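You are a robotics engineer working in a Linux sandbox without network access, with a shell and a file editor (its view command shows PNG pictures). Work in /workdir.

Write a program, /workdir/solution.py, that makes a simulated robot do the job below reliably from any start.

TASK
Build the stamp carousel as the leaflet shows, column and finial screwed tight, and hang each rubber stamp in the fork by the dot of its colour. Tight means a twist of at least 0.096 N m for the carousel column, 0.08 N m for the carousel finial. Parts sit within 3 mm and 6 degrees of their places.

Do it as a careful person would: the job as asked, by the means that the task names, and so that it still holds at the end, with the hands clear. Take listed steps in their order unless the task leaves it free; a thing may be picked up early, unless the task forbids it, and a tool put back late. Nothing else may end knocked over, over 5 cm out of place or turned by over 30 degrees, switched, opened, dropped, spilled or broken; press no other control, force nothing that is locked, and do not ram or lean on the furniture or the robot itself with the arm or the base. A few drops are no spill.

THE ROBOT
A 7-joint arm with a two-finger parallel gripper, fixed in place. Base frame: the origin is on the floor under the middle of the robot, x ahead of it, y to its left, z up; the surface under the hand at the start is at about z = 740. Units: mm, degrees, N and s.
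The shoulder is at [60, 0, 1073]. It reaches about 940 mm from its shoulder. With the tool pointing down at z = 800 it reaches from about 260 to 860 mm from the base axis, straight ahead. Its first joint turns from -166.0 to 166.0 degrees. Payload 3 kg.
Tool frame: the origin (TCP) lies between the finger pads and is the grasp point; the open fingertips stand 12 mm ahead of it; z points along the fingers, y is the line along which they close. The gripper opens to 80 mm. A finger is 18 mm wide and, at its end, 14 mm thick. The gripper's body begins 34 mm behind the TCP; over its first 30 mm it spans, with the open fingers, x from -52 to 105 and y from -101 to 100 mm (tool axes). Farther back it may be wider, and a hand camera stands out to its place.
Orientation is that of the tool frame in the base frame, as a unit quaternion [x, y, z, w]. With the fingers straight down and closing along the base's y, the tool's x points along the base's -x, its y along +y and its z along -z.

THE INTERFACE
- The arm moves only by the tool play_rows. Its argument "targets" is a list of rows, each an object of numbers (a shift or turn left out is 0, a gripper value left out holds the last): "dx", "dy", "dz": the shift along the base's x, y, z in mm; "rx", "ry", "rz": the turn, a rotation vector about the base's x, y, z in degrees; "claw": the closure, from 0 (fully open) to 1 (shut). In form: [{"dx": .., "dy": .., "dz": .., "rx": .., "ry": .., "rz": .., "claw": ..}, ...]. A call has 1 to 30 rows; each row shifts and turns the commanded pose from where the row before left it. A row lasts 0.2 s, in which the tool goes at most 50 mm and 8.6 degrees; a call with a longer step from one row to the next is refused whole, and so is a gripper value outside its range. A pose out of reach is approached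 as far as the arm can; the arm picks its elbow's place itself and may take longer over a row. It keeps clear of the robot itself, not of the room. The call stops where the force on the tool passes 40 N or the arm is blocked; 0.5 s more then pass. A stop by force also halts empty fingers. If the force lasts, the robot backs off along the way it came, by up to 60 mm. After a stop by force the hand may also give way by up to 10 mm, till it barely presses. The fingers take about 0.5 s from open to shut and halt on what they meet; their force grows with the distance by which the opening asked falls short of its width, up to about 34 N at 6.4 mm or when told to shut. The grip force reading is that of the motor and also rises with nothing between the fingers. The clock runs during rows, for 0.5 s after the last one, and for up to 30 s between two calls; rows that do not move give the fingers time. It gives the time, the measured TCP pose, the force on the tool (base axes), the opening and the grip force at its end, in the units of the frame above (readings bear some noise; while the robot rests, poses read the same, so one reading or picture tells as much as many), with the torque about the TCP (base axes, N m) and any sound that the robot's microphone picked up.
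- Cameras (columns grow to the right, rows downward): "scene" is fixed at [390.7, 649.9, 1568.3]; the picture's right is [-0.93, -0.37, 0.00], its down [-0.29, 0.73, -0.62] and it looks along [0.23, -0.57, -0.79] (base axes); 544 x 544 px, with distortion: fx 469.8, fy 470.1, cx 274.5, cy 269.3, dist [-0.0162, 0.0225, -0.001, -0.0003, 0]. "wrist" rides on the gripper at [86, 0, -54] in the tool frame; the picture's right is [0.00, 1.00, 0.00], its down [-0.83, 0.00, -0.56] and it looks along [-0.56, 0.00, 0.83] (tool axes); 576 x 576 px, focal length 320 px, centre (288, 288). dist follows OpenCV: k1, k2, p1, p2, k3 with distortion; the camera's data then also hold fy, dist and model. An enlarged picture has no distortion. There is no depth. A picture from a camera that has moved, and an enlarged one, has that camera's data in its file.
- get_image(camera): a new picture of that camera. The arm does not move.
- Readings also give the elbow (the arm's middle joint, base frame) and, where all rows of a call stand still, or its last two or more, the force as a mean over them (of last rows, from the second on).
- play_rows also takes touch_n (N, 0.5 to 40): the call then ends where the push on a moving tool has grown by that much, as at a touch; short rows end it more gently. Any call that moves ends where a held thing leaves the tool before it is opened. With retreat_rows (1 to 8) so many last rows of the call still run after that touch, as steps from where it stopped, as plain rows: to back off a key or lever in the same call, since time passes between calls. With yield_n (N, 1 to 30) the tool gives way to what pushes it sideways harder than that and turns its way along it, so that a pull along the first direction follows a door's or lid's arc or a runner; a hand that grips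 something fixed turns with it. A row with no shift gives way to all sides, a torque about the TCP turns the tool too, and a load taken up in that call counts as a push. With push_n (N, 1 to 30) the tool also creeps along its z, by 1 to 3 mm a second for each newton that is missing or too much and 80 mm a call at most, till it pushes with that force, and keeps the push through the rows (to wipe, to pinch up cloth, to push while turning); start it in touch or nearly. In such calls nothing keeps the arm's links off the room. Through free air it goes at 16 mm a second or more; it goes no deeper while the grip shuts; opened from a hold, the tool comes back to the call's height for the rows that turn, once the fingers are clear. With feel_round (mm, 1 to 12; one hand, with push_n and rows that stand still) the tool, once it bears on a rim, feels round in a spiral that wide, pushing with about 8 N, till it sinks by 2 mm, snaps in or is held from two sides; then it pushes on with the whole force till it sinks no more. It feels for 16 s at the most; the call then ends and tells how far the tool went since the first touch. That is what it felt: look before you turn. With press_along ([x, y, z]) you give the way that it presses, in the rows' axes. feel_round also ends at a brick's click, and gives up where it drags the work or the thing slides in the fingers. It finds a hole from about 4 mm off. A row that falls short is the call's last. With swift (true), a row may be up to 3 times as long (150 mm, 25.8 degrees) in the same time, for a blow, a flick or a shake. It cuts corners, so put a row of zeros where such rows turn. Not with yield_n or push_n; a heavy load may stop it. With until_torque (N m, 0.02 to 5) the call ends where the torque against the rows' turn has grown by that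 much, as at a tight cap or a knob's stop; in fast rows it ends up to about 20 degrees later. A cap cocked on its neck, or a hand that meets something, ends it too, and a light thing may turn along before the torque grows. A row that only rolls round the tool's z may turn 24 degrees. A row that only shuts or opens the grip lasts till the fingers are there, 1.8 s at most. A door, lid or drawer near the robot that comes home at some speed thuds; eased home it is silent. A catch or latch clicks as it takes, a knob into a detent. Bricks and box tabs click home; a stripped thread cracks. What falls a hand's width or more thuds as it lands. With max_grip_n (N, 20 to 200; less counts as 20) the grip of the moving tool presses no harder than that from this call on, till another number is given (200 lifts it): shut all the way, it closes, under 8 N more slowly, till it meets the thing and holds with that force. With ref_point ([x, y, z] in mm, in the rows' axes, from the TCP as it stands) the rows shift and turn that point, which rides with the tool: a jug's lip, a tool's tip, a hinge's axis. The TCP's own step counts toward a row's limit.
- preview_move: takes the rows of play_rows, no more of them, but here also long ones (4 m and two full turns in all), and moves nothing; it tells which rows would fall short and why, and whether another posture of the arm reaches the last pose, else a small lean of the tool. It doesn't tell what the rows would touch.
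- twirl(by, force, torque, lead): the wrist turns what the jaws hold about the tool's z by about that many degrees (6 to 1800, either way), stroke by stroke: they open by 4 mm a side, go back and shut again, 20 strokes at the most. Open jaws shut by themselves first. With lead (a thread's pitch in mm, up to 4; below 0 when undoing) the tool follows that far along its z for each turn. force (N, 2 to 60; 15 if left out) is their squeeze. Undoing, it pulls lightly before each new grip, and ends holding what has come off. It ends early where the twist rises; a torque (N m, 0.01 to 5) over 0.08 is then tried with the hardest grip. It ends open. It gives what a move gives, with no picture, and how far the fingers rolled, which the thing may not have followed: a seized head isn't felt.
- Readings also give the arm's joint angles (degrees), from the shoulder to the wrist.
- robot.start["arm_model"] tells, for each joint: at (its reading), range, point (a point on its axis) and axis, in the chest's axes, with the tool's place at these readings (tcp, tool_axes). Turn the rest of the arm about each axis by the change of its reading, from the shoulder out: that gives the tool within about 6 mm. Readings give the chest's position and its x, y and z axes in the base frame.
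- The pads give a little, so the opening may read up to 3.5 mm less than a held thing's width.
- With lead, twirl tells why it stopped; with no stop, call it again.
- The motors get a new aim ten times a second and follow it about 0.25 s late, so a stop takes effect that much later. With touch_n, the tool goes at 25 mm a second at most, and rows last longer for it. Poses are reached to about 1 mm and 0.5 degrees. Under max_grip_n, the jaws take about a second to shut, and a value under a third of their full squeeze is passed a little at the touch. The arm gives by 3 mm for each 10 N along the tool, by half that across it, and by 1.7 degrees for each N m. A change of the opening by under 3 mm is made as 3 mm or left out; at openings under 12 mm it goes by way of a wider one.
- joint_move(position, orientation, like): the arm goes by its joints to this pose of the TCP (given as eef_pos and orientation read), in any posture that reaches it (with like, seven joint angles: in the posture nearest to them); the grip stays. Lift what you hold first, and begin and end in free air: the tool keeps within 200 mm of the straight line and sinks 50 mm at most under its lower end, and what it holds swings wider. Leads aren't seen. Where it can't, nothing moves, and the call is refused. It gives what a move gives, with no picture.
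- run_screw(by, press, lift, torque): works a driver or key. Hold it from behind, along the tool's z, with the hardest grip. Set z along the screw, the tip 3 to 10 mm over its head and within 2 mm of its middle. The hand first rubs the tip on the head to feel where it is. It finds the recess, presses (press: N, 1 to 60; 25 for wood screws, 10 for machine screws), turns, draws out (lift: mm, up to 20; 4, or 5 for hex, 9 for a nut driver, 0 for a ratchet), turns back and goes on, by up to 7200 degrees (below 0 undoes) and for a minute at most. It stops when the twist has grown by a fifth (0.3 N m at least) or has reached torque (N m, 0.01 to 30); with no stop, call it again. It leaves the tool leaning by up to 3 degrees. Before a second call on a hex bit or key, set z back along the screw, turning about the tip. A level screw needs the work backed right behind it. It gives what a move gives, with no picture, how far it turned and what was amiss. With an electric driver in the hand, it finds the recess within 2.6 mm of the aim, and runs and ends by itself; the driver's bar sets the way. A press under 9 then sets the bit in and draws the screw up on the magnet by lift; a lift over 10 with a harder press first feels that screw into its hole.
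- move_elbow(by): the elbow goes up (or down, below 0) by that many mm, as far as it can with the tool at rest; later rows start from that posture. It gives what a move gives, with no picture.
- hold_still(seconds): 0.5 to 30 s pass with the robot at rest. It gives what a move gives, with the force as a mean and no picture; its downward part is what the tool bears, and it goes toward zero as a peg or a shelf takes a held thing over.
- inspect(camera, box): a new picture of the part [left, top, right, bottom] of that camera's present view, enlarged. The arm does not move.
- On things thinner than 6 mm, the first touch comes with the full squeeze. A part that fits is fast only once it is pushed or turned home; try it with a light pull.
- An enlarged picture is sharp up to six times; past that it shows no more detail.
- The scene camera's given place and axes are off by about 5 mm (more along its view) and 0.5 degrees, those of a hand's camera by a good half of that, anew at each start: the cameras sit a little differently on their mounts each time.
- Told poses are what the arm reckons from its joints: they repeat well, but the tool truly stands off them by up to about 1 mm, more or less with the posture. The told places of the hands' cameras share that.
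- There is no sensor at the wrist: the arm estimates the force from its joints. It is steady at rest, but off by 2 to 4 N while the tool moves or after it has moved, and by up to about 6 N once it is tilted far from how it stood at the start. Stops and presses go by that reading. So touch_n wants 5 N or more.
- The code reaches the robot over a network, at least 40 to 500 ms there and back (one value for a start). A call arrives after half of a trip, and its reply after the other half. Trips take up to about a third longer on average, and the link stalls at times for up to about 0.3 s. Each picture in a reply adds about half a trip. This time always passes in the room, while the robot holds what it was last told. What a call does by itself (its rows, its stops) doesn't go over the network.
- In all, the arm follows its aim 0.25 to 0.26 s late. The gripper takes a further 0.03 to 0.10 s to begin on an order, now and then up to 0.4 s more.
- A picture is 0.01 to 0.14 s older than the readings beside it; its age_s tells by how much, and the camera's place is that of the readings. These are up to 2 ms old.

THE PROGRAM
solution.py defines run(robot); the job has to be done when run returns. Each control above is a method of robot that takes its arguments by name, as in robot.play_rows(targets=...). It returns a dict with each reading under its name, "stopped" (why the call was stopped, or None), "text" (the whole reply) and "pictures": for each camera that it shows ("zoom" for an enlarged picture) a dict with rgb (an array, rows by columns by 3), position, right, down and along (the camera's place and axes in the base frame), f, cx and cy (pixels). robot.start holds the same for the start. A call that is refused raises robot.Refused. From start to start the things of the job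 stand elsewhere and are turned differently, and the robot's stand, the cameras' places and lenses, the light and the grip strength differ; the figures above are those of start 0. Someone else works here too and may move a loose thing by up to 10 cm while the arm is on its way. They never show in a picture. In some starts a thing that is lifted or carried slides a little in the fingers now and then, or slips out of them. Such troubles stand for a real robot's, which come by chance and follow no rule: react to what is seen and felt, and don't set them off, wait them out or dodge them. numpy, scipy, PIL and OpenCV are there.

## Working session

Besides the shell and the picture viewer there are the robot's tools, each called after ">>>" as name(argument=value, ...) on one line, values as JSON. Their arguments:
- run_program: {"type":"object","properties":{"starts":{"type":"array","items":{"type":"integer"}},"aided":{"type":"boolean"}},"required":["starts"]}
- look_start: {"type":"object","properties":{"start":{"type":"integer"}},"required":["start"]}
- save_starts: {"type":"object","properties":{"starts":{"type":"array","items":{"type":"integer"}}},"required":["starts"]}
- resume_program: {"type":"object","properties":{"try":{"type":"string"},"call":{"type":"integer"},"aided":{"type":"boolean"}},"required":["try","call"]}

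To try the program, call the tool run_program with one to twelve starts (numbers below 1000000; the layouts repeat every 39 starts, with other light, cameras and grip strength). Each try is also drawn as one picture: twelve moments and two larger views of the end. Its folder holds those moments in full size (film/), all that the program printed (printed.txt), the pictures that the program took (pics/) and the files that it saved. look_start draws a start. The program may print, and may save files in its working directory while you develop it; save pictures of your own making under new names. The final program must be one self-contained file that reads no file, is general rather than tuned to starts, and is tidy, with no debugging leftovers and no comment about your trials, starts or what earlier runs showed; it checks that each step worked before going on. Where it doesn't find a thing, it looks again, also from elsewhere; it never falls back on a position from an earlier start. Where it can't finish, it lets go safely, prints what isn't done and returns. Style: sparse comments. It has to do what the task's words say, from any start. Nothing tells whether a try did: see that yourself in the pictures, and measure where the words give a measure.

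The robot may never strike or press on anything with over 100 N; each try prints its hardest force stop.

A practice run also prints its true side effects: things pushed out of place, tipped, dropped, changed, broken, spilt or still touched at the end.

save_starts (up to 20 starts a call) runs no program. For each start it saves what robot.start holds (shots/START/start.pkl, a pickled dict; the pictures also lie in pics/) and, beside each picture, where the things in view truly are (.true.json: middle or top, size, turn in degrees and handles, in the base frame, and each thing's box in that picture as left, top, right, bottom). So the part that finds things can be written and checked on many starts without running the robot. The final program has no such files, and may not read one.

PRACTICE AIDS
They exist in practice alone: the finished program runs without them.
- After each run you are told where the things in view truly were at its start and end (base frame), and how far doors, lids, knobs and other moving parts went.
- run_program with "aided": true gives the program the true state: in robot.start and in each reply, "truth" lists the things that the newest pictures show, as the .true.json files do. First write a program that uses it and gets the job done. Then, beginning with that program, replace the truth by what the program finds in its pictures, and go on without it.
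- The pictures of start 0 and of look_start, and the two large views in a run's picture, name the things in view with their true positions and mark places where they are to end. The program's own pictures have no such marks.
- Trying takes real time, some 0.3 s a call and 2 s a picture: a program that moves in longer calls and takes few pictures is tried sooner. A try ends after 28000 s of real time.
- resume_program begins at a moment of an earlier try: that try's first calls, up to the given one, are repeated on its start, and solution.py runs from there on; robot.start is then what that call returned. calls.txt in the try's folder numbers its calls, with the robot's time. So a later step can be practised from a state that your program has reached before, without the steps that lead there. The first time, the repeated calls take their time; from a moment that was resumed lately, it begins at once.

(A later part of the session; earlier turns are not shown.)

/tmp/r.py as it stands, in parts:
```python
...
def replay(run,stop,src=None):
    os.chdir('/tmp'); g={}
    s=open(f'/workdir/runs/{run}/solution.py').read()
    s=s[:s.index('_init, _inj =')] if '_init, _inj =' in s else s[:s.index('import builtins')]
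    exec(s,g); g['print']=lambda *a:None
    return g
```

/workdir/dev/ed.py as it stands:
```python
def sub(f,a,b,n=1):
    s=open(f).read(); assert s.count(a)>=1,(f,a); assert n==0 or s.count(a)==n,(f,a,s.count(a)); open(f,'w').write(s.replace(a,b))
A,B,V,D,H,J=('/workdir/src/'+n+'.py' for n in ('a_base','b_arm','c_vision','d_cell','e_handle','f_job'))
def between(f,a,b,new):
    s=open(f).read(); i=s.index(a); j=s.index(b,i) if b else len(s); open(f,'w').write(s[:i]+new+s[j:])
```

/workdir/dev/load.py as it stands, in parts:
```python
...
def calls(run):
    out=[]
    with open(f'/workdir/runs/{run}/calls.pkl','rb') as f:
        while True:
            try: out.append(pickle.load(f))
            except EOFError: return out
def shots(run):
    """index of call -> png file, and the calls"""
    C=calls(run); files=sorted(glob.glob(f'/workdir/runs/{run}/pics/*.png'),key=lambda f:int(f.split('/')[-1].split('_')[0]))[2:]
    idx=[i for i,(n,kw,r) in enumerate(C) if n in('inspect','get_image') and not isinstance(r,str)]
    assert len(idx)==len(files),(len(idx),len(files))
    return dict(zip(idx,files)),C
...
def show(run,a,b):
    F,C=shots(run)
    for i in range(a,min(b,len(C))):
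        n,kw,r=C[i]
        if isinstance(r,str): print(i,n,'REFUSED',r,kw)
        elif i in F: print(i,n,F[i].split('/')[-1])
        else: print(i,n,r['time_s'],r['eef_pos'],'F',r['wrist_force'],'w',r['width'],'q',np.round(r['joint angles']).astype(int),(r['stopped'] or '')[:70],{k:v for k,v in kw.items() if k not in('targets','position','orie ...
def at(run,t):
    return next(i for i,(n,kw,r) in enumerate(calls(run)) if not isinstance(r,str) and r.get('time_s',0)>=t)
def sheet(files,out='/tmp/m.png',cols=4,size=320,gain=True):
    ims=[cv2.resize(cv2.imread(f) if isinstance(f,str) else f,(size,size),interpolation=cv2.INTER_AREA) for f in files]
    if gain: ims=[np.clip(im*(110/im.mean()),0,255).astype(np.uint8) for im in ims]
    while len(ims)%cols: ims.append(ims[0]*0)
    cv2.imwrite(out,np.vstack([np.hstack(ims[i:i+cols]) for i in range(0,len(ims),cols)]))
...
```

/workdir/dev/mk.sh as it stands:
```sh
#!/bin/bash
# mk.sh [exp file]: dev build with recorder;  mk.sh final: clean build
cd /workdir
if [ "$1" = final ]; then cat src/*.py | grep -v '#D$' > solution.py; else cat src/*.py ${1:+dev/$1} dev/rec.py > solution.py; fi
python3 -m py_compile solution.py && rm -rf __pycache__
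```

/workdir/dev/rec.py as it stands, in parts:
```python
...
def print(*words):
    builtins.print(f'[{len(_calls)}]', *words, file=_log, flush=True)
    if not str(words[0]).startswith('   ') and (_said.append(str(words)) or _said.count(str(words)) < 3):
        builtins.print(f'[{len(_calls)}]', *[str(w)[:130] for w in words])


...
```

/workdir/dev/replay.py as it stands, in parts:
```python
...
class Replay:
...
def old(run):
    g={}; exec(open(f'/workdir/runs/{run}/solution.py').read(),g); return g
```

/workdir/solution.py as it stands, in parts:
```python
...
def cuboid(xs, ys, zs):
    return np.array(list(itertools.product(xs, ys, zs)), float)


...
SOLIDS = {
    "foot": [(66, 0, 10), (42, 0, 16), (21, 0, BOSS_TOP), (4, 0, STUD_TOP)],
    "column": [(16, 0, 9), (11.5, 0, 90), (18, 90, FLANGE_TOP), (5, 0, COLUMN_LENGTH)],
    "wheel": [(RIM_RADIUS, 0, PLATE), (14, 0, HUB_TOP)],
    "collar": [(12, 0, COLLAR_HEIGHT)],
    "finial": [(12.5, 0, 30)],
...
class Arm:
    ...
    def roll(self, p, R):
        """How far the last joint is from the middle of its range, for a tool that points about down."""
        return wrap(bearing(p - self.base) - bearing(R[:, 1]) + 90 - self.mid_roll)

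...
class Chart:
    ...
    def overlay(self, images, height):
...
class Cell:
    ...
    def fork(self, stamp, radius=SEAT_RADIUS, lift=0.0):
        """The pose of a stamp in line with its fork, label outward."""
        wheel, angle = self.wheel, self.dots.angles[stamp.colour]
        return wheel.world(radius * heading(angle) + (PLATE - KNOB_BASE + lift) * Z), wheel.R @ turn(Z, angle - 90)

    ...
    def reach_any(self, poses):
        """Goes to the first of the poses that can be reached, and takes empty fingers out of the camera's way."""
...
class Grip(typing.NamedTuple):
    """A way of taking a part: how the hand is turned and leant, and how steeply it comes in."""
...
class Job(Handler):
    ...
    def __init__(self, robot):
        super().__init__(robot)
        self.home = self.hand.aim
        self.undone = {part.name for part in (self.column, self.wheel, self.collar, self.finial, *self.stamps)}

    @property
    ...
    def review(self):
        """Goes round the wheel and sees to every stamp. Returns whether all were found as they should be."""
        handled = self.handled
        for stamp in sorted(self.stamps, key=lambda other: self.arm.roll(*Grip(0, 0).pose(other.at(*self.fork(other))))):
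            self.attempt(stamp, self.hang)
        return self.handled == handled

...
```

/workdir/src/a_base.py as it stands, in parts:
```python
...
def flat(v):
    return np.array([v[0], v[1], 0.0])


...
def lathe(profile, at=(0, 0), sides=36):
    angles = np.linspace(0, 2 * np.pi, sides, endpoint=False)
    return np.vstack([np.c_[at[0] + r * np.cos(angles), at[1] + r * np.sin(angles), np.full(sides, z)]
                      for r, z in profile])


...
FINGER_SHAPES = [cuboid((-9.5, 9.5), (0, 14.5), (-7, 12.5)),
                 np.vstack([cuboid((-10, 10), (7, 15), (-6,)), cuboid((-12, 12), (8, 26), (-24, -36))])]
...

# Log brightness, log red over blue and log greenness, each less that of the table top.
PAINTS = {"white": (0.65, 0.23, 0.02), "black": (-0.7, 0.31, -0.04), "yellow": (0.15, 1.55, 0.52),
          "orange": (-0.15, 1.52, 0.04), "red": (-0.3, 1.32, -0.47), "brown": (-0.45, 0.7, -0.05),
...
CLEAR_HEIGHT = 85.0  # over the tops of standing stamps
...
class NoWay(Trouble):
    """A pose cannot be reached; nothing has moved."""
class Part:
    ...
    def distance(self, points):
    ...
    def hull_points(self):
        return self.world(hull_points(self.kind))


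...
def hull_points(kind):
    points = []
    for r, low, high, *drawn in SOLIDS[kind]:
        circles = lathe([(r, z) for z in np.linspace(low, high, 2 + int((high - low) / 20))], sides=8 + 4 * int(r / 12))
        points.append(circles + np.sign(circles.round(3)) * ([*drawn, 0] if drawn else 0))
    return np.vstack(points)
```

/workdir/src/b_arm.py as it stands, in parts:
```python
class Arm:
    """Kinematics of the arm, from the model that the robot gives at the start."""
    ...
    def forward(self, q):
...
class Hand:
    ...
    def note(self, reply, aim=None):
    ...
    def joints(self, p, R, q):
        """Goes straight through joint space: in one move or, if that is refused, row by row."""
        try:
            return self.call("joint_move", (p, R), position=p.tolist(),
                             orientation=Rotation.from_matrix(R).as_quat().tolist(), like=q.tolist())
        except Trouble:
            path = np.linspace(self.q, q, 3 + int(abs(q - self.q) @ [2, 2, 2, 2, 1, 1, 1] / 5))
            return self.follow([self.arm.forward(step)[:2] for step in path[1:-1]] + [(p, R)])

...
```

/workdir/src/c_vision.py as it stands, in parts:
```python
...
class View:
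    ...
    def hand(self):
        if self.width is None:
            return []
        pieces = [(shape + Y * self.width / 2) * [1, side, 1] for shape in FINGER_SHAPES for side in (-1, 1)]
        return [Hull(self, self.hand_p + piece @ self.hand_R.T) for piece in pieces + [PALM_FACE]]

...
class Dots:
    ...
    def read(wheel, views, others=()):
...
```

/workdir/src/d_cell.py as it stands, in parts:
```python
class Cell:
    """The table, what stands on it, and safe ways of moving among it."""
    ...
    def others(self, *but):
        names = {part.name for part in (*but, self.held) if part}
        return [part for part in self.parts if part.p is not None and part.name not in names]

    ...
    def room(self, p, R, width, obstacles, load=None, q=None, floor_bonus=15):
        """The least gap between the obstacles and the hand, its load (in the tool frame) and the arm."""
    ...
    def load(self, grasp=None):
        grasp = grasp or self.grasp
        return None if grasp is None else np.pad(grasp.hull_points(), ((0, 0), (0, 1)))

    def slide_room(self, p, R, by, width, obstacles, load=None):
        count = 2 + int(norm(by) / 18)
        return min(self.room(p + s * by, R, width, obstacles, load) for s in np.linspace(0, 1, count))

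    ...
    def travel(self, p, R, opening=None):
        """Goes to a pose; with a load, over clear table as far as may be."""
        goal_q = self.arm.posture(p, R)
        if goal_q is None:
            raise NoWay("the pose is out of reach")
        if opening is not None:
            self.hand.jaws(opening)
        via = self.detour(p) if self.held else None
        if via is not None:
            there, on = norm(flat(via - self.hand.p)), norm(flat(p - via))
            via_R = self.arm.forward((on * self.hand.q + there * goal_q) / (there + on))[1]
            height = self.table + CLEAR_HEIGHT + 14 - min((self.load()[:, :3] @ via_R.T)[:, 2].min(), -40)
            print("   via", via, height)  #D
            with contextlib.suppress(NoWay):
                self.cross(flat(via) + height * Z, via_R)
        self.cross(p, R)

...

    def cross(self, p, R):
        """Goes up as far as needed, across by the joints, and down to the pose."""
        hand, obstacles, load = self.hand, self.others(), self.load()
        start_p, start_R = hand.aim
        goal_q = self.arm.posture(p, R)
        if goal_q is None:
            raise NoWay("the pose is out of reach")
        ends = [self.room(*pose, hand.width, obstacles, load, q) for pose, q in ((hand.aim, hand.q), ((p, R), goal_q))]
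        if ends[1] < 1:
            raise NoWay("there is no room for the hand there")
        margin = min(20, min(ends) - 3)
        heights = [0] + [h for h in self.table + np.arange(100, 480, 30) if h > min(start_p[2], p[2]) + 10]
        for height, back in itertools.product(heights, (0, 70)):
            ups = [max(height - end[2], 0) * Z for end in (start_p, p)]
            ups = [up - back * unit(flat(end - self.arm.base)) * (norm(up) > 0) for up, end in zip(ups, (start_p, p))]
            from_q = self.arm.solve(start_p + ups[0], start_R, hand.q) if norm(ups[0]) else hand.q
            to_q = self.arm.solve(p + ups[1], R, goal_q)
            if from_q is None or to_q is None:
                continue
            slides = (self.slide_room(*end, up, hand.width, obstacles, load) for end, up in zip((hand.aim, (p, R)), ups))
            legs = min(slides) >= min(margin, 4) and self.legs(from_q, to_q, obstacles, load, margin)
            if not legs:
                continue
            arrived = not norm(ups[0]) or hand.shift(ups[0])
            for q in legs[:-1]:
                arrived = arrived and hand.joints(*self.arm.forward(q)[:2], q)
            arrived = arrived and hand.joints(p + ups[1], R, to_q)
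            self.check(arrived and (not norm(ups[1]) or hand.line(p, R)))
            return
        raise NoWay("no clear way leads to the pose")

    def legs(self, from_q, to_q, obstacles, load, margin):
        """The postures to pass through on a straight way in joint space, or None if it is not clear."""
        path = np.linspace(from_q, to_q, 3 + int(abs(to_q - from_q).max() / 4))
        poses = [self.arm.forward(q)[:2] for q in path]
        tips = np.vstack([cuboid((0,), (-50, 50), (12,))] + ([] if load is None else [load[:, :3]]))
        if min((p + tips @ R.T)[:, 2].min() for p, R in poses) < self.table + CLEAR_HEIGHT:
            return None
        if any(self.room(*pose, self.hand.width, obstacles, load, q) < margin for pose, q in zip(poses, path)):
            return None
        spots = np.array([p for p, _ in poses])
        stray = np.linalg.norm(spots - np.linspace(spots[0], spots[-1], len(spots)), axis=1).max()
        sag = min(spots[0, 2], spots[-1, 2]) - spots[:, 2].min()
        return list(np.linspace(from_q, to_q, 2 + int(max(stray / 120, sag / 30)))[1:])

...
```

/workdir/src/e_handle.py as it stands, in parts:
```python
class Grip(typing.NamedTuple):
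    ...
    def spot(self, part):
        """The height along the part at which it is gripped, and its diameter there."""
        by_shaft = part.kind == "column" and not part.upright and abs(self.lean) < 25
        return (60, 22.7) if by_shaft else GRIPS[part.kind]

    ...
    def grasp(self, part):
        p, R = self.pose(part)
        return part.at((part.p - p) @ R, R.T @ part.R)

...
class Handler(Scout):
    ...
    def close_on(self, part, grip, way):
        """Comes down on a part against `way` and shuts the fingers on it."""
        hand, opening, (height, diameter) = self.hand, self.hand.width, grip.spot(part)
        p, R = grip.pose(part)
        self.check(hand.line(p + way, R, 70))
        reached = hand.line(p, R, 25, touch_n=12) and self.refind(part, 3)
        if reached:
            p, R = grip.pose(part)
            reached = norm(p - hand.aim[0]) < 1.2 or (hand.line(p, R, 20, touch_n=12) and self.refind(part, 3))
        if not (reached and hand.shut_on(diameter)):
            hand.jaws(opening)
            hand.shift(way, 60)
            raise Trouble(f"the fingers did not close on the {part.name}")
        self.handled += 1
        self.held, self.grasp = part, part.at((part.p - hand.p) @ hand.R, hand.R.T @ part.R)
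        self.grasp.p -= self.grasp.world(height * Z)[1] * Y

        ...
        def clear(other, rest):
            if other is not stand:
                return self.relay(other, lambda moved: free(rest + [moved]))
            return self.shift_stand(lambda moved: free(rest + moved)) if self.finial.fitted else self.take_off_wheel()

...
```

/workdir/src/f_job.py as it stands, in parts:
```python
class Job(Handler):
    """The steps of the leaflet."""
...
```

View /workdir/runs/034_start24/film.png

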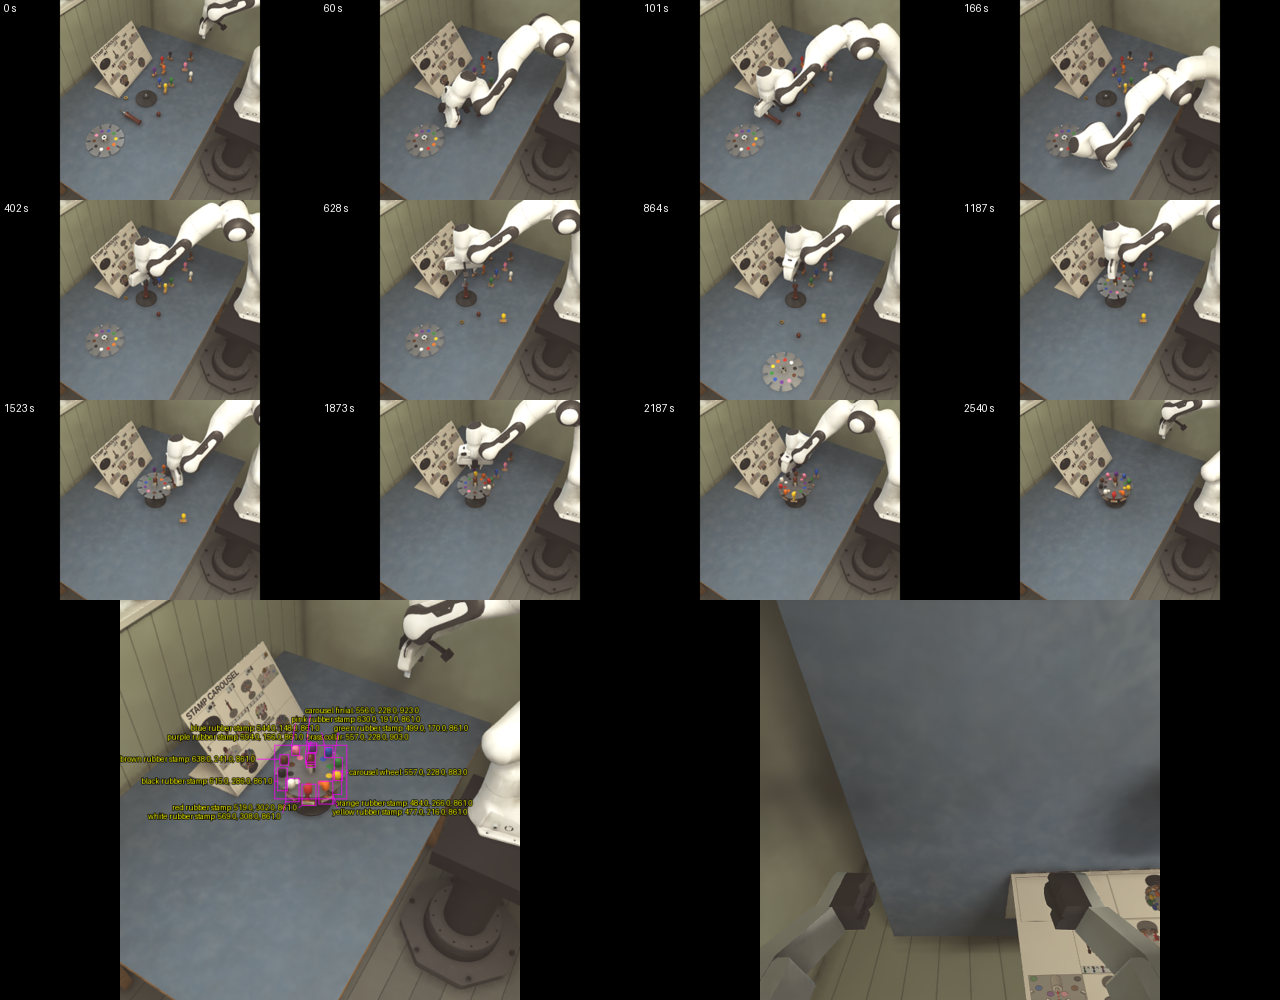

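```bash
cd /workdir && export OMP_NUM_THREADS=1 && cat > /tmp/q.py <<'E'
exec(open('dev/load.py').read())
show('034_start24',312,340)
F,C=shots('034_start24')
for j in range(312,352):
    if j in F:
        print(j,[(t['name'][9:],t['centre'],t['tilt']) for t in C[j][2].get('truth',[]) if 'carousel' in t['name'] and 'finial' not in t['name']])
sheet([F[i] for i in F if 312<i<345][:8])
E
python3 /tmp/q.py | cut -c1-230
```

```text
312 play_rows 717.5 [642.8, 609.7, 761.9] F [-0.2, -0.2, 3.7] w 29.1 q [  46   74    1   51  -12   34 -156]  {}
313 play_rows 719.5 [642.6, 610.8, 768.7] F [0.7, -1.4, -1.4] w 29.1 q [  46   73    1   52  -12   34 -156]  {}
314 play_rows 722.7 [643.2, 610.1, 837.6] F [0.4, 1.0, 0.0] w 29.1 q [  47   64    0   59  -10   36 -158]  {}
315 hold_still 724.0 [643.2, 610.2, 837.7] F [0.4, 0.9, 0.0] w 29.1 q [  47   64    0   59  -10   36 -158]  {'seconds': 0.5}
316 get_image 356_wrist.png
317 play_rows 726.3 [642.7, 610.4, 869.4] F [0.9, -0.2, -2.2] w 29.1 q [  47   60    0   60  -10   38 -158]  {}
318 joint_move 730.7 [731.9, 397.2, 901.9] F [0.3, 2.4, -0.1] w 29.1 q [ 32  56  -3  56   5  68 -56]  {}
319 joint_move 733.8 [612.0, 250.1, 966.6] F [5.8, 2.0, -4.3] w 26.7 q [22 26 -1 96 14 76 32]  {}
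320 hold_still 735.2 [612.4, 249.9, 966.6] F [6.1, 1.0, -2.4] w 26.7 q [21 26 -1 96 15 76 32]  {'seconds': 0.5}
321 get_image 361_wrist.png
322 play_rows 737.9 [611.5, 249.4, 947.8] F [4.3, -0.1, -0.8] w 26.7 q [14 32  0 92 33 85 41]  {}
323 hold_still 739.2 [611.5, 249.3, 947.8] F [4.3, -0.1, -1.1] w 26.7 q [14 32  0 92 32 85 41]  {'seconds': 0.5}
324 get_image 365_wrist.png
325 play_rows 740.7 [611.6, 249.6, 947.5] F [3.1, -0.2, -0.2] w 26.7 q [14 32  0 92 33 85 42]  {}
326 play_rows 747.5 [611.3, 249.6, 899.9] F [4.1, 2.2, 1.5] w 26.7 q [14 37  0 92 33 81 40]  {'touch_n': 7}
327 play_rows 749.9 [611.3, 249.6, 887.1] F [6.2, 2.1, 1.0] w 26.7 q [14 38  0 92 33 80 39]  {'touch_n': 7}
328 hold_still 751.2 [611.2, 249.7, 887.1] F [6.2, 2.0, 1.0] w 26.7 q [14 38  0 92 33 80 39]  {'seconds': 0.5}
329 get_image 370_wrist.png
330 get_image 371_wrist.png
331 play_rows 757.1 [610.8, 249.7, 966.8] F [2.8, -0.1, -4.2] w 26.7 q [14 31  0 92 32 86 43]  {}
332 joint_move 760.2 [369.0, 649.5, 958.8] F [0.6, 1.9, -2.4] w 26.7 q [54 45  0 71 41 80 62]  {}
333 play_rows 763.6 [368.7, 650.6, 794.7] F [3.2, 1.3, -3.3] w 26.7 q [54 60  3 68 41 70 54]  {}
334 hold_still 764.9 [368.6, 650.8, 795.0] F [3.2, 1.3, -3.2] w 26.7 q [54 60  3 68 41 70 54]  {'seconds': 0.5}
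335 get_image 376_wrist.png
336 play_rows 767.6 [367.1, 651.8, 775.1] F [0.4, 1.8, 0.8] w 26.7 q [63 58 -5 74 36 59 58]  {}
337 play_rows 769.6 [366.5, 651.8, 766.6] F [-1.3, 0.5, -1.1] w 26.7 q [63 58 -5 74 36 59 58]  {'touch_n': 7}
338 play_rows 770.6 [367.2, 651.3, 766.8] F [-0.1, 0.5, 1.4] w 36.9 q [63 59 -5 73 36 59 58]  {}
339 play_rows 772.2 [366.8, 651.1, 786.7] F [2.6, 0.8, 0.6] w 36.9 q [63 56 -5 75 35 60 59]  {}
316 []
321 []
324 []
329 []
330 []
335 []
345 []
348 []
351 []
```

View /tmp/m.png

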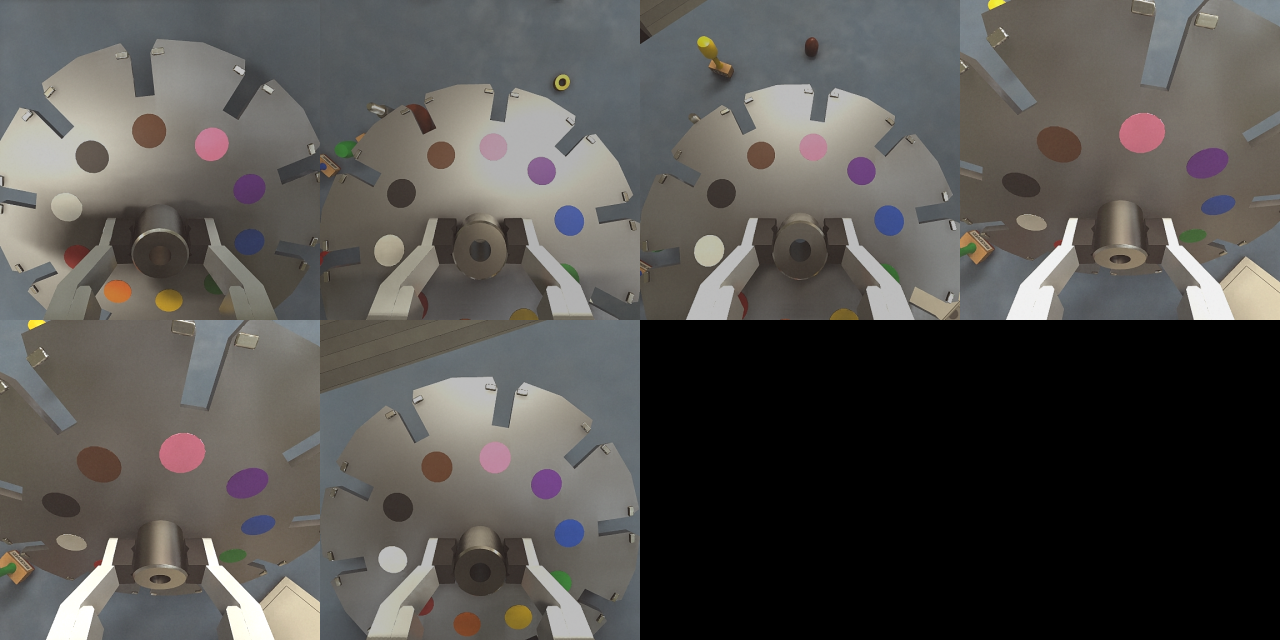

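```bash
cd /workdir && export OMP_NUM_THREADS=1 && cat > /tmp/q.py <<'E'
exec(open('dev/load.py').read())
for f in ('d_cell','e_handle'): exec(open(f'/workdir/src/{f}.py').read())
C=calls('034_start24')
arm=Arm(C[0][2])
print(C[318][1]); print(C[319][1]); print(C[318][2]['joint angles'],C[319][2]['joint angles']); print(C[319][2]['text'][:600])
w=Part('wheel').at([643.62,610.42,739.34]); 
r=C[312][2]; p=np.array(r['eef_pos']); R=Rotation.from_quat(r['orientation']).as_matrix()
g=w.at((w.p-p)@R,R.T@w.R)
col=Part('column').at([610.4,250.2,767.3])
for name,qb in (('like',np.array(C[319][1]['like'])),('real',np.array(C[319][2]['joint angles']))):
  qa=np.array(C[318][2]['joint angles'])
  print(name)
  for s in np.linspace(0,1,13):
    p,R=arm.forward(qa+s*(qb-qa))[:2]
    ww=g.at(p+R@g.p,R@g.R); pts=ww.hull_points()
    print(round(s,2),p.round(),'tilt',round(np.degrees(np.arccos(ww.R[2,2]))),'gap',col.distance(pts).min().round(1),'rev',ww.distance(col.hull_points()).min().round(1),'low',pts[:,2].min().round())
E
python3 /tmp/q.py | cut -c1-430
```

```text
{'position': [731.4822798230064, 396.9772453589369, 902.134168175417], 'orientation': [-0.6675759031133864, 0.7441280305954766, 0.024816721331128354, 0.00013418948100727015], 'like': [29.95311313629138, 55.931040886380764, 0.03652541397325071, 56.73870764412664, 2.968637836862527, 67.92720072875015, -54.94478213165406]}
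{'position': [611.3743936373593, 249.9193253068991, 965.7018609754481], 'orientation': [0.15269006020797823, 0.9694022822409007, 0.030730027771371397, -0.18973830950281945], 'like': [20.267009332762512, 26.067665776992673, 0.002432152564939025, 96.21448278421298, 13.989048049532105, 75.82977804856874, 32.56894248333991]}
[31.7, 56.2, -2.9, 56.3, 5.4, 68.3, -55.9] [21.5, 26.1, -1.4, 96.0, 14.5, 76.1, 32.3]
time_s: 733.8
eef_pos: [612.0, 250.1, 966.6]
orientation: [0.154, 0.969, 0.03, -0.189]
wrist_force: [5.8, 2.0, -4.3]
wrist_torque: [0.2, 0.12, 0.02]
width: 26.7
finger_force: 24.2
joint angles: [21.5, 26.1, -1.4, 96.0, 14.5, 76.1, 32.3]
elbow: [258.9, 75.8, 1319.9]
chest position: [0.1, 0.1, 1073.0]
chest axes: [[1.0, -0.0001, -0.0001], [0.0001, 1.0, 0.0], [0.0001, 0.0, 1.0]]
like
0.0 [731. 398. 902.] tilt 24 gap 80.3 rev 80.4 low 839.0
0.08 [726. 385. 908.] tilt 23 gap 66.8 rev 66.9 low 845.0
0.17 [720. 371. 914.] tilt 23 gap 52.9 rev 53.0 low 852.0
0.25 [713. 358. 920.] tilt 22 gap 38.6 rev 38.1 low 860.0
0.33 [705. 345. 925.] tilt 20 gap 24.3 rev 23.9 low 867.0
0.42 [696. 332. 931.] tilt 19 gap 13.7 rev 13.2 low 876.0
0.5 [686. 320. 937.] tilt 17 gap 2.0 rev 6.8 low 884.0
0.58 [676. 308. 942.] tilt 15 gap 5.1 rev -1.4 low 893.0
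0.67 [664. 295. 947.] tilt 12 gap 23.5 rev 3.5 low 903.0
0.75 [652. 284. 952.] tilt 9 gap 38.7 rev 1.9 low 913.0
0.83 [639. 272. 957.] tilt 7 gap 24.6 rev 11.6 low 923.0
0.92 [626. 261. 961.] tilt 3 gap 20.2 rev 19.5 low 933.0
1.0 [611. 250. 966.] tilt 0 gap 26.7 rev 25.2 low 943.0
real
0.0 [731. 398. 902.] tilt 24 gap 80.3 rev 80.4 low 839.0
0.08 [726. 385. 908.] tilt 23 gap 66.9 rev 66.9 low 846.0
0.17 [720. 372. 914.] tilt 23 gap 53.1 rev 53.2 low 853.0
0.25 [713. 359. 920.] tilt 22 gap 38.8 rev 38.4 low 860.0
0.33 [705. 346. 926.] tilt 20 gap 24.7 rev 24.3 low 868.0
0.42 [696. 333. 931.] tilt 19 gap 14.4 rev 13.8 low 876.0
0.5 [686. 321. 937.] tilt 17 gap 2.3 rev 7.5 low 885.0
0.58 [676. 308. 942.] tilt 15 gap 4.7 rev -1.8 low 894.0
0.67 [664. 296. 948.] tilt 12 gap 23.1 rev 2.9 low 904.0
0.75 [652. 284. 953.] tilt 9 gap 39.2 rev 2.6 low 913.0
0.83 [639. 273. 958.] tilt 6 gap 25.4 rev 12.4 low 923.0
0.92 [626. 261. 962.] tilt 3 gap 21.1 rev 20.4 low 934.0
1.0 [612. 250. 967.] tilt 0 gap 27.6 rev 26.2 low 944.0
```

```bash
cd /workdir && cat dev/world.py | head -80; cat dev/replay.py | head -60; cat dev/inj.py
```

```text
"""Job object set up from the truth of an aided run at a call."""
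exec(open('/workdir/dev/load.py').read())
for f in ('d_cell','e_handle','f_job'): exec(open(f'/workdir/src/{f}.py').read())
def truth_at(C,i):
    T={}
    for n,kw,r in C[:i+1]:
        if not isinstance(r,str): T.update({t['name']:t for t in r.get('truth',[])})
    return T
def world(run,i):
    C=calls(run); T=truth_at(C,i)
    class Rb:
        start=C[0][2]
        class Refused(Exception): pass
    job=Job(Rb()); job.hand.note([r for n,kw,r in C[:i+1] if not isinstance(r,str) and 'eef_pos' in r][-1])
    pics=C[0][2]['pictures']; vs=[View(pics['scene'],Camera()),View(pics['wrist'],job.camera,80)]
    for v in vs: v.camera.balance([v])
    job.top=Chart(vs,740,(-500,-1100),(1300,1100)).top()
    for part in job.parts:
        t=next((t for k,t in T.items() if (part.colour+' rubber' if part.colour else part.kind) in k),None)
        if t is None: continue
        part.R=turn(Z,t['yaw']); c=np.array(t['centre'],float)
        if part.kind=='leaflet': part.R=turn(Z,t['yaw']+90); 
        part.p=np.zeros(3); part.p=c-part.middle
        if part.kind=='leaflet':
            part.R=max((turn(Z,t['yaw']+k*90) for k in range(4)),key=lambda R:R[:,0]@(c-job.arm.base)); part.p=flat(c)-100*part.R[:,0]+740*Z
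        part.fitted=part.kind not in('leaflet','foot') and c[2]>835
    return job,T
exec(open('/workdir/dev/load.py').read())
class Diverged(BaseException): pass
class Replay:
    class Refused(Exception): pass
    def __init__(self,run,stop=10**9):
        self.F,self.C=shots(run); self.start=self.C[0][2]; self.i=0; self.stop=stop
    def __getattr__(self,name):
        def call(**kw):
            self.i+=1
            if self.i>=min(len(self.C),self.stop): raise Diverged('end')
            n,k,r=self.C[self.i]
            if (n in('inspect','get_image'))!=(name in('inspect','get_image')) or (n not in('inspect','get_image') and n!=name): raise Diverged(f'{self.i} {n} {name}')
            if isinstance(r,str): raise self.Refused(r)
            if self.i in self.F:
                p=dict(list(r['pictures'].values())[0]); p['rgb']=cv2.imread(self.F[self.i])[...,::-1]
                r=dict(r,pictures={'zoom':p,'wrist':p})
            return r
        return call
def old(run):
    g={}; exec(open(f'/workdir/runs/{run}/solution.py').read(),g); return g


_init, _inj = Job.__init__, dict(job=None, part=None, left=None, count=0)
DROP_P, DROP_MAX = 0.3, 3


def _new_init(self, robot):
    _init(self, robot)
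    _inj.update(job=self, rng=np.random.default_rng(int(robot.start['pictures']['wrist']['rgb'].astype(np.int64).sum())))


Job.__init__ = _new_init


def inject(rec, name, kw):
    job = _inj['job']
    if job is None: return
    if job.held is not _inj['part']:
        rng = _inj['rng']
        _inj['part'], _inj['left'] = job.held, None
        if job.held and _inj['count'] < DROP_MAX and rng.random() < DROP_P:
            _inj['left'] = rng.uniform(35, 250 + 1.2 * norm(flat(job.hand.p - job.foot.p)))
    if _inj['left'] is None: return
    if job.held is job.wheel: _inj['left'] = min(_inj['left'], max(norm(flat(job.hand.p - job.foot.p)) - 110, 0) + 40) if norm(flat(job.hand.p - job.foot.p)) > 150 else 1e9
    if name == 'joint_move':
        d = norm(np.array(kw['position']) - job.hand.p)
        if d > _inj['left']: raise rec.robot.Refused('injected')
        _inj['left'] -= d
    elif name == 'play_rows' and 'push_n' not in kw:
        rows = kw['targets']
        for i, row in enumerate(rows):
            _inj['left'] -= norm([row.get(k, 0) for k in ('dx', 'dy', 'dz')])
            if _inj['left'] < 0:
                _inj['left'], _inj['count'] = None, _inj['count'] + 1
                rows = rows[:i] + [dict(row, claw=max(1 - (job.hand.width + 8) / 80, 0))] + rows[i + 1:i + 3]
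                rec.robot.play_rows(**dict(kw, targets=rows))
                r = dict(rec.robot.play_rows(targets=[{}, {}, {}]))
                r['width'], r['stopped'] = 0.0, 'injected slip'
                print('DROP', job.held.name, np.round(r['eef_pos']), 'r', round(norm(flat(r['eef_pos'] - job.foot.p))))
                return r


_let_go = Job.let_go
SKEW_P = 0.25


def _skewed(self, rise=60):
    part, hand, rng = self.held, self.hand, _inj['rng']
    if part.kind == 'stamp' and rise == 50 and rng.random() < SKEW_P:
        angle, out = rng.choice([-1, 1]) * rng.choice([3, 5, 8, 15, 30, 45]), rng.choice([0, 0, 1.5, 2.5, 4])
        if self.arm.rolls_freely(hand.aim, (hand.aim[0], turn(Z, angle) @ hand.aim[1])):
            hand.line(hand.aim[0] + out * unit(flat(hand.p - self.wheel.p)) + Z, turn(Z, angle) @ hand.aim[1], 20)
            hand.shift(-Z, 10)
            print('SKEW', part.name, angle, out)
    _let_go(self, rise)


Job.let_go = _skewed
```

```bash
cd /workdir && nproc && export OMP_NUM_THREADS=1 && cat > dev/crosses.py <<'E'
"""Replays a run with its own code and saves the state at every cross()."""
import sys,os,tempfile,copy as cp
exec(open('/workdir/dev/replay.py').read())
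run=sys.argv[1]; os.chdir(tempfile.mkdtemp())
g=old(run); S=[]; rb=Replay(run)
g['builtins']=type('B',(),dict(print=staticmethod(lambda *a,**k:None)))
if 'inject' in g:
    oi=g['inject']
    class FR:
        Refused=Replay.Refused
        def play_rows(self,**k): return dict(eef_pos=np.zeros(3))
    class F: robot=FR()
    def inj(rec,name,kw):
        try: oi(F,name,kw)
        except Replay.Refused: pass
    g['inject']=inj
oc=g['Cell'].cross
def cross(self,p,R):
    s=dict(i=rb.i,p=p,R=R,reply={k:v for k,v in self.hand.reply.items() if k not in('pictures','truth')},aim=self.hand.aim,table=self.table,top=self.top,
           parts={q.name:(q.p,q.R,q.fitted) for q in self.parts},held=self.held and self.held.name,grasp=self.grasp and (self.grasp.p,self.grasp.R),ok=True)
    s=cp.deepcopy(s); S.append(s)
    try: return oc(self,p,R)
    except g['NoWay']: s['ok']=False; raise
    finally: s['j']=rb.i
g['Cell'].cross=cross
try: g['run'](rb)
except Diverged as e: print(run,'diverged',e)
print(run,len(S),rb.i,len(rb.C))
pickle.dump(S,open(f'/tmp/cross_{run}.pkl','wb'))
E
for r in 034_start12 034_start24 034_start25 034_start29 034_start30 034_start31 034_start32 034_start38; do echo $r; done | timeout 570 xargs -P 4 -n 1 python3 dev/crosses.py
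```

```text
2
034_start29 172 1039 1040
034_start25 189 1181 1182
034_start24 231 1313 1314
034_start12 340 1913 1914
034_start31 197 1196 1197
034_start32 190 1105 1106
034_start30 227 1366 1367
034_start38 268 1558 1559
```

```bash
cd /workdir && export OMP_NUM_THREADS=1 && cat > /tmp/e.py <<'E'
exec(open('dev/ed.py').read())
sub(A,'''        circles = lathe([(r, z) for z in np.linspace(low, high, 2 + int((high - low) / 20))], sides=8 + 4 * int(r / 12))
''','''        wall = [(r, z) for z in np.linspace(low, high, 2 + int((high - low) / 20))]
        circles = lathe(wall + [(inner, low) for inner in np.arange(r - 22, 20, -22)], sides=8 + 4 * int(r / 12))
''')
sub(D,'''            height = self.table + CLEAR_HEIGHT + 14 - min((self.load()[:, :3] @ via_R.T)[:, 2].min(), -40)
            print("   via", via, height)  #D
            with contextlib.suppress(NoWay):
                self.cross(flat(via) + height * Z, via_R)
''','''            via = via + (CLEAR_HEIGHT + 14 - min((self.load()[:, :3] @ via_R.T)[:, 2].min(), -40)) * Z
            print("   via", via)  #D
            with contextlib.suppress(NoWay):
                self.cross(via, via_R, least=25)
''')
sub(D,'def cross(self, p, R):','def cross(self, p, R, least=1):')
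sub(D,'''        ends = [self.room(*pose, hand.width, obstacles, load, q) for pose, q in ((hand.aim, hand.q), ((p, R), goal_q))]
        if ends[1] < 1:
            raise NoWay("there is no room for the hand there")
        margin = min(20, min(ends) - 3)
''','''        if self.room(p, R, hand.width, obstacles, load, goal_q) < least:
            raise NoWay("there is no room for the hand there")
        margins = self.margins([(hand.aim, hand.q), ((p, R), goal_q)], obstacles, load)
''')
sub(D,'''            slides = (self.slide_room(*end, up, hand.width, obstacles, load) for end, up in zip((hand.aim, (p, R)), ups))
            legs = min(slides) >= min(margin, 4) and self.legs(from_q, to_q, obstacles, load, margin)
''','''            clear = all(self.slide_room(*end, up, hand.width, group, load) >= min(margin, 4)
                        for end, up in zip((hand.aim, (p, R)), ups) for margin, group in margins.items())
            legs = clear and self.legs(from_q, to_q, margins, load)
''')
sub(D,'''    def legs(self, from_q, to_q, obstacles, load, margin):
        """The postures to pass through on a straight way in joint space, or None if it is not clear."""
        path = np.linspace(from_q, to_q, 3 + int(abs(to_q - from_q).max() / 4))
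''','''    def margins(self, ends, obstacles, load):
        """The obstacles, grouped by the gap to keep: 20 mm, or a little less than there is at an end of the way."""
        groups = {}
        for other in obstacles:
            gap = min(self.room(*pose, self.hand.width, [other], load, q) for pose, q in ends)
            groups.setdefault(min(gap - 3, 20), []).append(other)
        return groups

    def legs(self, from_q, to_q, margins, load):
        """The postures to pass through on a straight way in joint space, or None if it is not clear."""
        path = np.linspace(from_q, to_q, 3 + int((abs(to_q - from_q) * LEVERS).max() / 4))
''')
sub(D,'''        if any(self.room(*pose, self.hand.width, obstacles, load, q) < margin for pose, q in zip(poses, path)):
''','''        if any(self.room(*pose, self.hand.width, group, load, q) < margin
               for pose, q in zip(poses, path) for margin, group in margins.items()):
''')
sub(B,'abs(q - self.q) @ [2, 2, 2, 2, 1, 1, 1] / 5','abs(q - self.q) @ LEVERS / 5')
sub(A,'''
# Log brightness,''','''LEVERS = np.array([2, 2, 2, 2, 1, 1, 1])  # how much each joint moves the hand

# Log brightness,''')
sub(H,'''        hand, opening, (height, diameter) = self.hand, self.hand.width, grip.spot(part)
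        p, R = grip.pose(part)
''','''        def aim():
            p, R = grip.pose(part)
            return p + max(self.table + 1 - (p + FINGER_SHAPES[0] @ R.T)[:, 2].min(), 0) * Z, R

        hand, opening, (height, diameter) = self.hand, self.hand.width, grip.spot(part)
        p, R = aim()
''')
sub(H,'''        if reached:
            p, R = grip.pose(part)
''','''        if reached:
            p, R = aim()
''')
E
python3 /tmp/e.py && cat > dev/t_cross.py <<'E'
import sys,time
exec(open('/workdir/dev/load.py').read())
_p=print
for f in ('d_cell','e_handle','f_job'): exec(open(f'/workdir/src/{f}.py').read())
def audit(job,qs):
    load=job.load(); best=(99,None)
    for a,b in qs:
        for q in np.linspace(a,b,3+int((abs(b-a)*LEVERS).max()/1.5)):
            pose=job.arm.forward(q)[:2]
            g=job.room(*pose,job.hand.width,job.others(),load,q)
            if g<best[0]: best=(g,min(job.others(),key=lambda o:job.room(*pose,job.hand.width,[o],load,q)).name)
    return round(best[0]),best[1]
for run in sys.argv[1:]:
    C=calls(run); S=pickle.load(open(f'/tmp/cross_{run}.pkl','rb'))
    class Rb:
        start=C[0][2]
        class Refused(Exception): pass
    job=Job(Rb()); T=0
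    for s in S:
        job.hand.note(s['reply']); job.hand.aim=s['aim']; job.table,job.top=s['table'],s['top']
        for q in job.parts: q.p,q.R,q.fitted=s['parts'][q.name]
        job.held=next((q for q in job.parts if q.name==s['held']),None); job.grasp=job.held and job.held.at(*s['grasp'])
        qs=[];last=job.hand.q
        for n,kw,r in C[s['i']+1:s['j']+1]:
            if isinstance(r,dict) and 'joint angles' in r:
                q=np.array(r['joint angles'])
                if n=='joint_move': qs.append((last,q))
                last=q
        old=audit(job,qs)
        got=[]; ol=Cell.legs
        def legs(self,a,b,m,l):
            r=ol(self,a,b,m,l)
            if r: got.append((a,b))
            return r
        job.legs=legs.__get__(job); job.hand.shift=job.hand.joints=job.hand.line=lambda *a,**k:True
        t=time.process_time()
        try: job.cross(s['p'],s['R']); ok=True
        except NoWay as e: ok=False
        T+=time.process_time()-t
        new=audit(job,got)
        if ok!=s['ok'] or old[0]<12 or new[0]<12: print(run,s['i'],s['held'],'ok',s['ok'],ok,'old',old,'new',new)
    print(run,'cpu',round(T,1))
E
(timeout 560 python3 dev/t_cross.py 034_start24 034_start25 034_start29 034_start30 > /tmp/o1 2>&1 & timeout 560 python3 dev/t_cross.py 034_start12 034_start31 034_start32 034_start38 > /tmp/o2 2>&1; wait); cat /tmp/o1 /tmp/o2 | cut -c1-150
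```

```text
034_start24 316 wheel ok True True old (2, 'leaflet') new (2, 'leaflet')
034_start24 318 wheel ok True True old (-3, 'column') new (23, 'column')
034_start24 cpu 8.2
034_start25 cpu 6.0
034_start29 cpu 5.2
034_start30 cpu 7.5
034_start12 cpu 13.0
034_start31 cpu 7.1
034_start32 cpu 6.4
034_start38 321 None ok True True old (11, 'wheel') new (10, 'wheel')
034_start38 cpu 9.7
```

```bash
cd /workdir && dev/mk.sh final && awk 'length>120{print FILENAME":"FNR": "length": "$0}' solution.py | cut -c1-200; python3 -m pyflakes solution.py 2>&1 | head -3; cat > /tmp/u.py <<'E'
import ast,re,collections
s=open('/workdir/solution.py').read(); t=ast.parse(s)
names=[n.name for n in ast.walk(t) if isinstance(n,(ast.FunctionDef,ast.ClassDef))]
names+=[x.id for n in t.body if isinstance(n,ast.Assign) for g in n.targets for x in ast.walk(g) if isinstance(x,ast.Name)]
names+=[a.name for n in t.body if isinstance(n,(ast.Import,ast.ImportFrom)) for a in n.names]
names+=list({n.attr for n in ast.walk(t) if isinstance(n,ast.Attribute) and isinstance(n.ctx,ast.Store)})
print([n for n in names if len(re.findall(r'\b'+n+r'\b',s))<2])
for f in ast.walk(t):
    if isinstance(f,ast.FunctionDef):
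        st={n.id for n in ast.walk(f) if isinstance(n,ast.Name) and isinstance(n.ctx,ast.Store)}|{a.arg for a in f.args.args}
        ld={n.id for n in ast.walk(f) if isinstance(n,ast.Name) and isinstance(n.ctx,ast.Load)}
        if st-ld-{'_','self'}: print(f.name,st-ld-{'_','self'})
E
python3 /tmp/u.py; wc -l solution.py; grep -n "print(" solution.py
```

```text
solution.py:162: 122:                       + [("brass", v, -0.7) for v in [*cuboid((5,), (-8, 8), (-13, 21)), *cuboid((5,), (-22, 22), (4,))]],
solution.py:228: 123:         gaps = [np.stack([np.hypot(*np.maximum(abs(local[:, :2]) - (drawn or 0), 0).T) - r, np.maximum(low - z, z - high)])
solution.py:785: 122:             self.layers[stuff, height] = self.overlay(self.maps[stuff], height) / (self.overlay(self.areas, height) + 0.3)
solution.py:1093: 121:             if self.reach_any((self.foot.p + out * away + up * Z, R) for out, up in ((165, 170), (120, 230), (70, 250))):
solution.py:2075: 121:         for stamp in sorted(self.stamps, key=lambda other: self.arm.roll(*Grip(0, 0).pose(other.at(*self.fork(other))))):
solution.py:2138: 130:     undone = [part.name for part in job.parts if part.name in job.undone or not (part.fitted or part.kind in ("leaflet", "foot"))]
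python3.13: No module named pyflakes
['run', 'numpy']
any_grip {'part', 'grip', 'quick'}
plain_grip {'part', 'quick'}
righting_grip {'quick'}
suits_hanging {'quick'}
2139 solution.py
2097:                print("Trying again:", trouble)
2139:    print("Not done: " + ", ".join(undone) if undone else "The carousel is built and all stamps hang.")
```

```bash
cd /workdir && cat > /tmp/e.py <<'E'
exec(open('dev/ed.py').read())
sub(A,'''                      + [("brass", v, -0.7) for v in [*cuboid((5,), (-8, 8), (-13, 21)), *cuboid((5,), (-22, 22), (4,))]],
''','''                      + [("brass", v, -0.7) for v in cuboid((5,), (-8, 8), (-13, 21))]
                      + [("brass", v, -0.7) for v in cuboid((5,), (-22, 22), (4,))],
''')
sub(A,'''        gaps = [np.stack([np.hypot(*np.maximum(abs(local[:, :2]) - (drawn or 0), 0).T) - r, np.maximum(low - z, z - high)])
                for r, low, high, *drawn in SOLIDS[self.kind]]
''','''        gaps = [np.stack([np.hypot(*np.maximum(abs(local[:, :2]) - (drawn or 0), 0).T) - r,
                          np.maximum(low - z, z - high)]) for r, low, high, *drawn in SOLIDS[self.kind]]
''')
sub(V,'''            self.layers[stuff, height] = self.overlay(self.maps[stuff], height) / (self.overlay(self.areas, height) + 0.3)
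''','''            cover = self.overlay(self.areas, height)
            self.layers[stuff, height] = self.overlay(self.maps[stuff], height) / (cover + 0.3)
''')
sub(D,'''            if self.reach_any((self.foot.p + out * away + up * Z, R) for out, up in ((165, 170), (120, 230), (70, 250))):
''','''            places = (self.foot.p + out * away + up * Z for out, up in ((165, 170), (120, 230), (70, 250)))
            if self.reach_any((p, R) for p in places):
''')
sub(J,'''        handled = self.handled
        for stamp in sorted(self.stamps, key=lambda other: self.arm.roll(*Grip(0, 0).pose(other.at(*self.fork(other))))):
''','''        def roll(stamp):
            return self.arm.roll(*Grip(0, 0).pose(stamp.at(*self.fork(stamp))))

        handled = self.handled
        for stamp in sorted(self.stamps, key=roll):
''')
sub(J,'''        self.undone = {part.name for part in (self.column, self.wheel, self.collar, self.finial, *self.stamps)}
''','''        self.kit = [self.column, self.wheel, self.collar, self.finial, *self.stamps]
        self.undone = {part.name for part in self.kit}
''')
sub(J,'''    undone = [part.name for part in job.parts if part.name in job.undone or not (part.fitted or part.kind in ("leaflet", "foot"))]
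''','''    undone = [part.name for part in job.kit if part.name in job.undone or not part.fitted]
''')
sub('/workdir/dev/rec.py','> 5400','> 10000')
E
python3 /tmp/e.py && dev/mk.sh final && awk 'length>120' solution.py; dev/mk.sh && cp -r src dev/old/src_035
```

```text
(no output)
```

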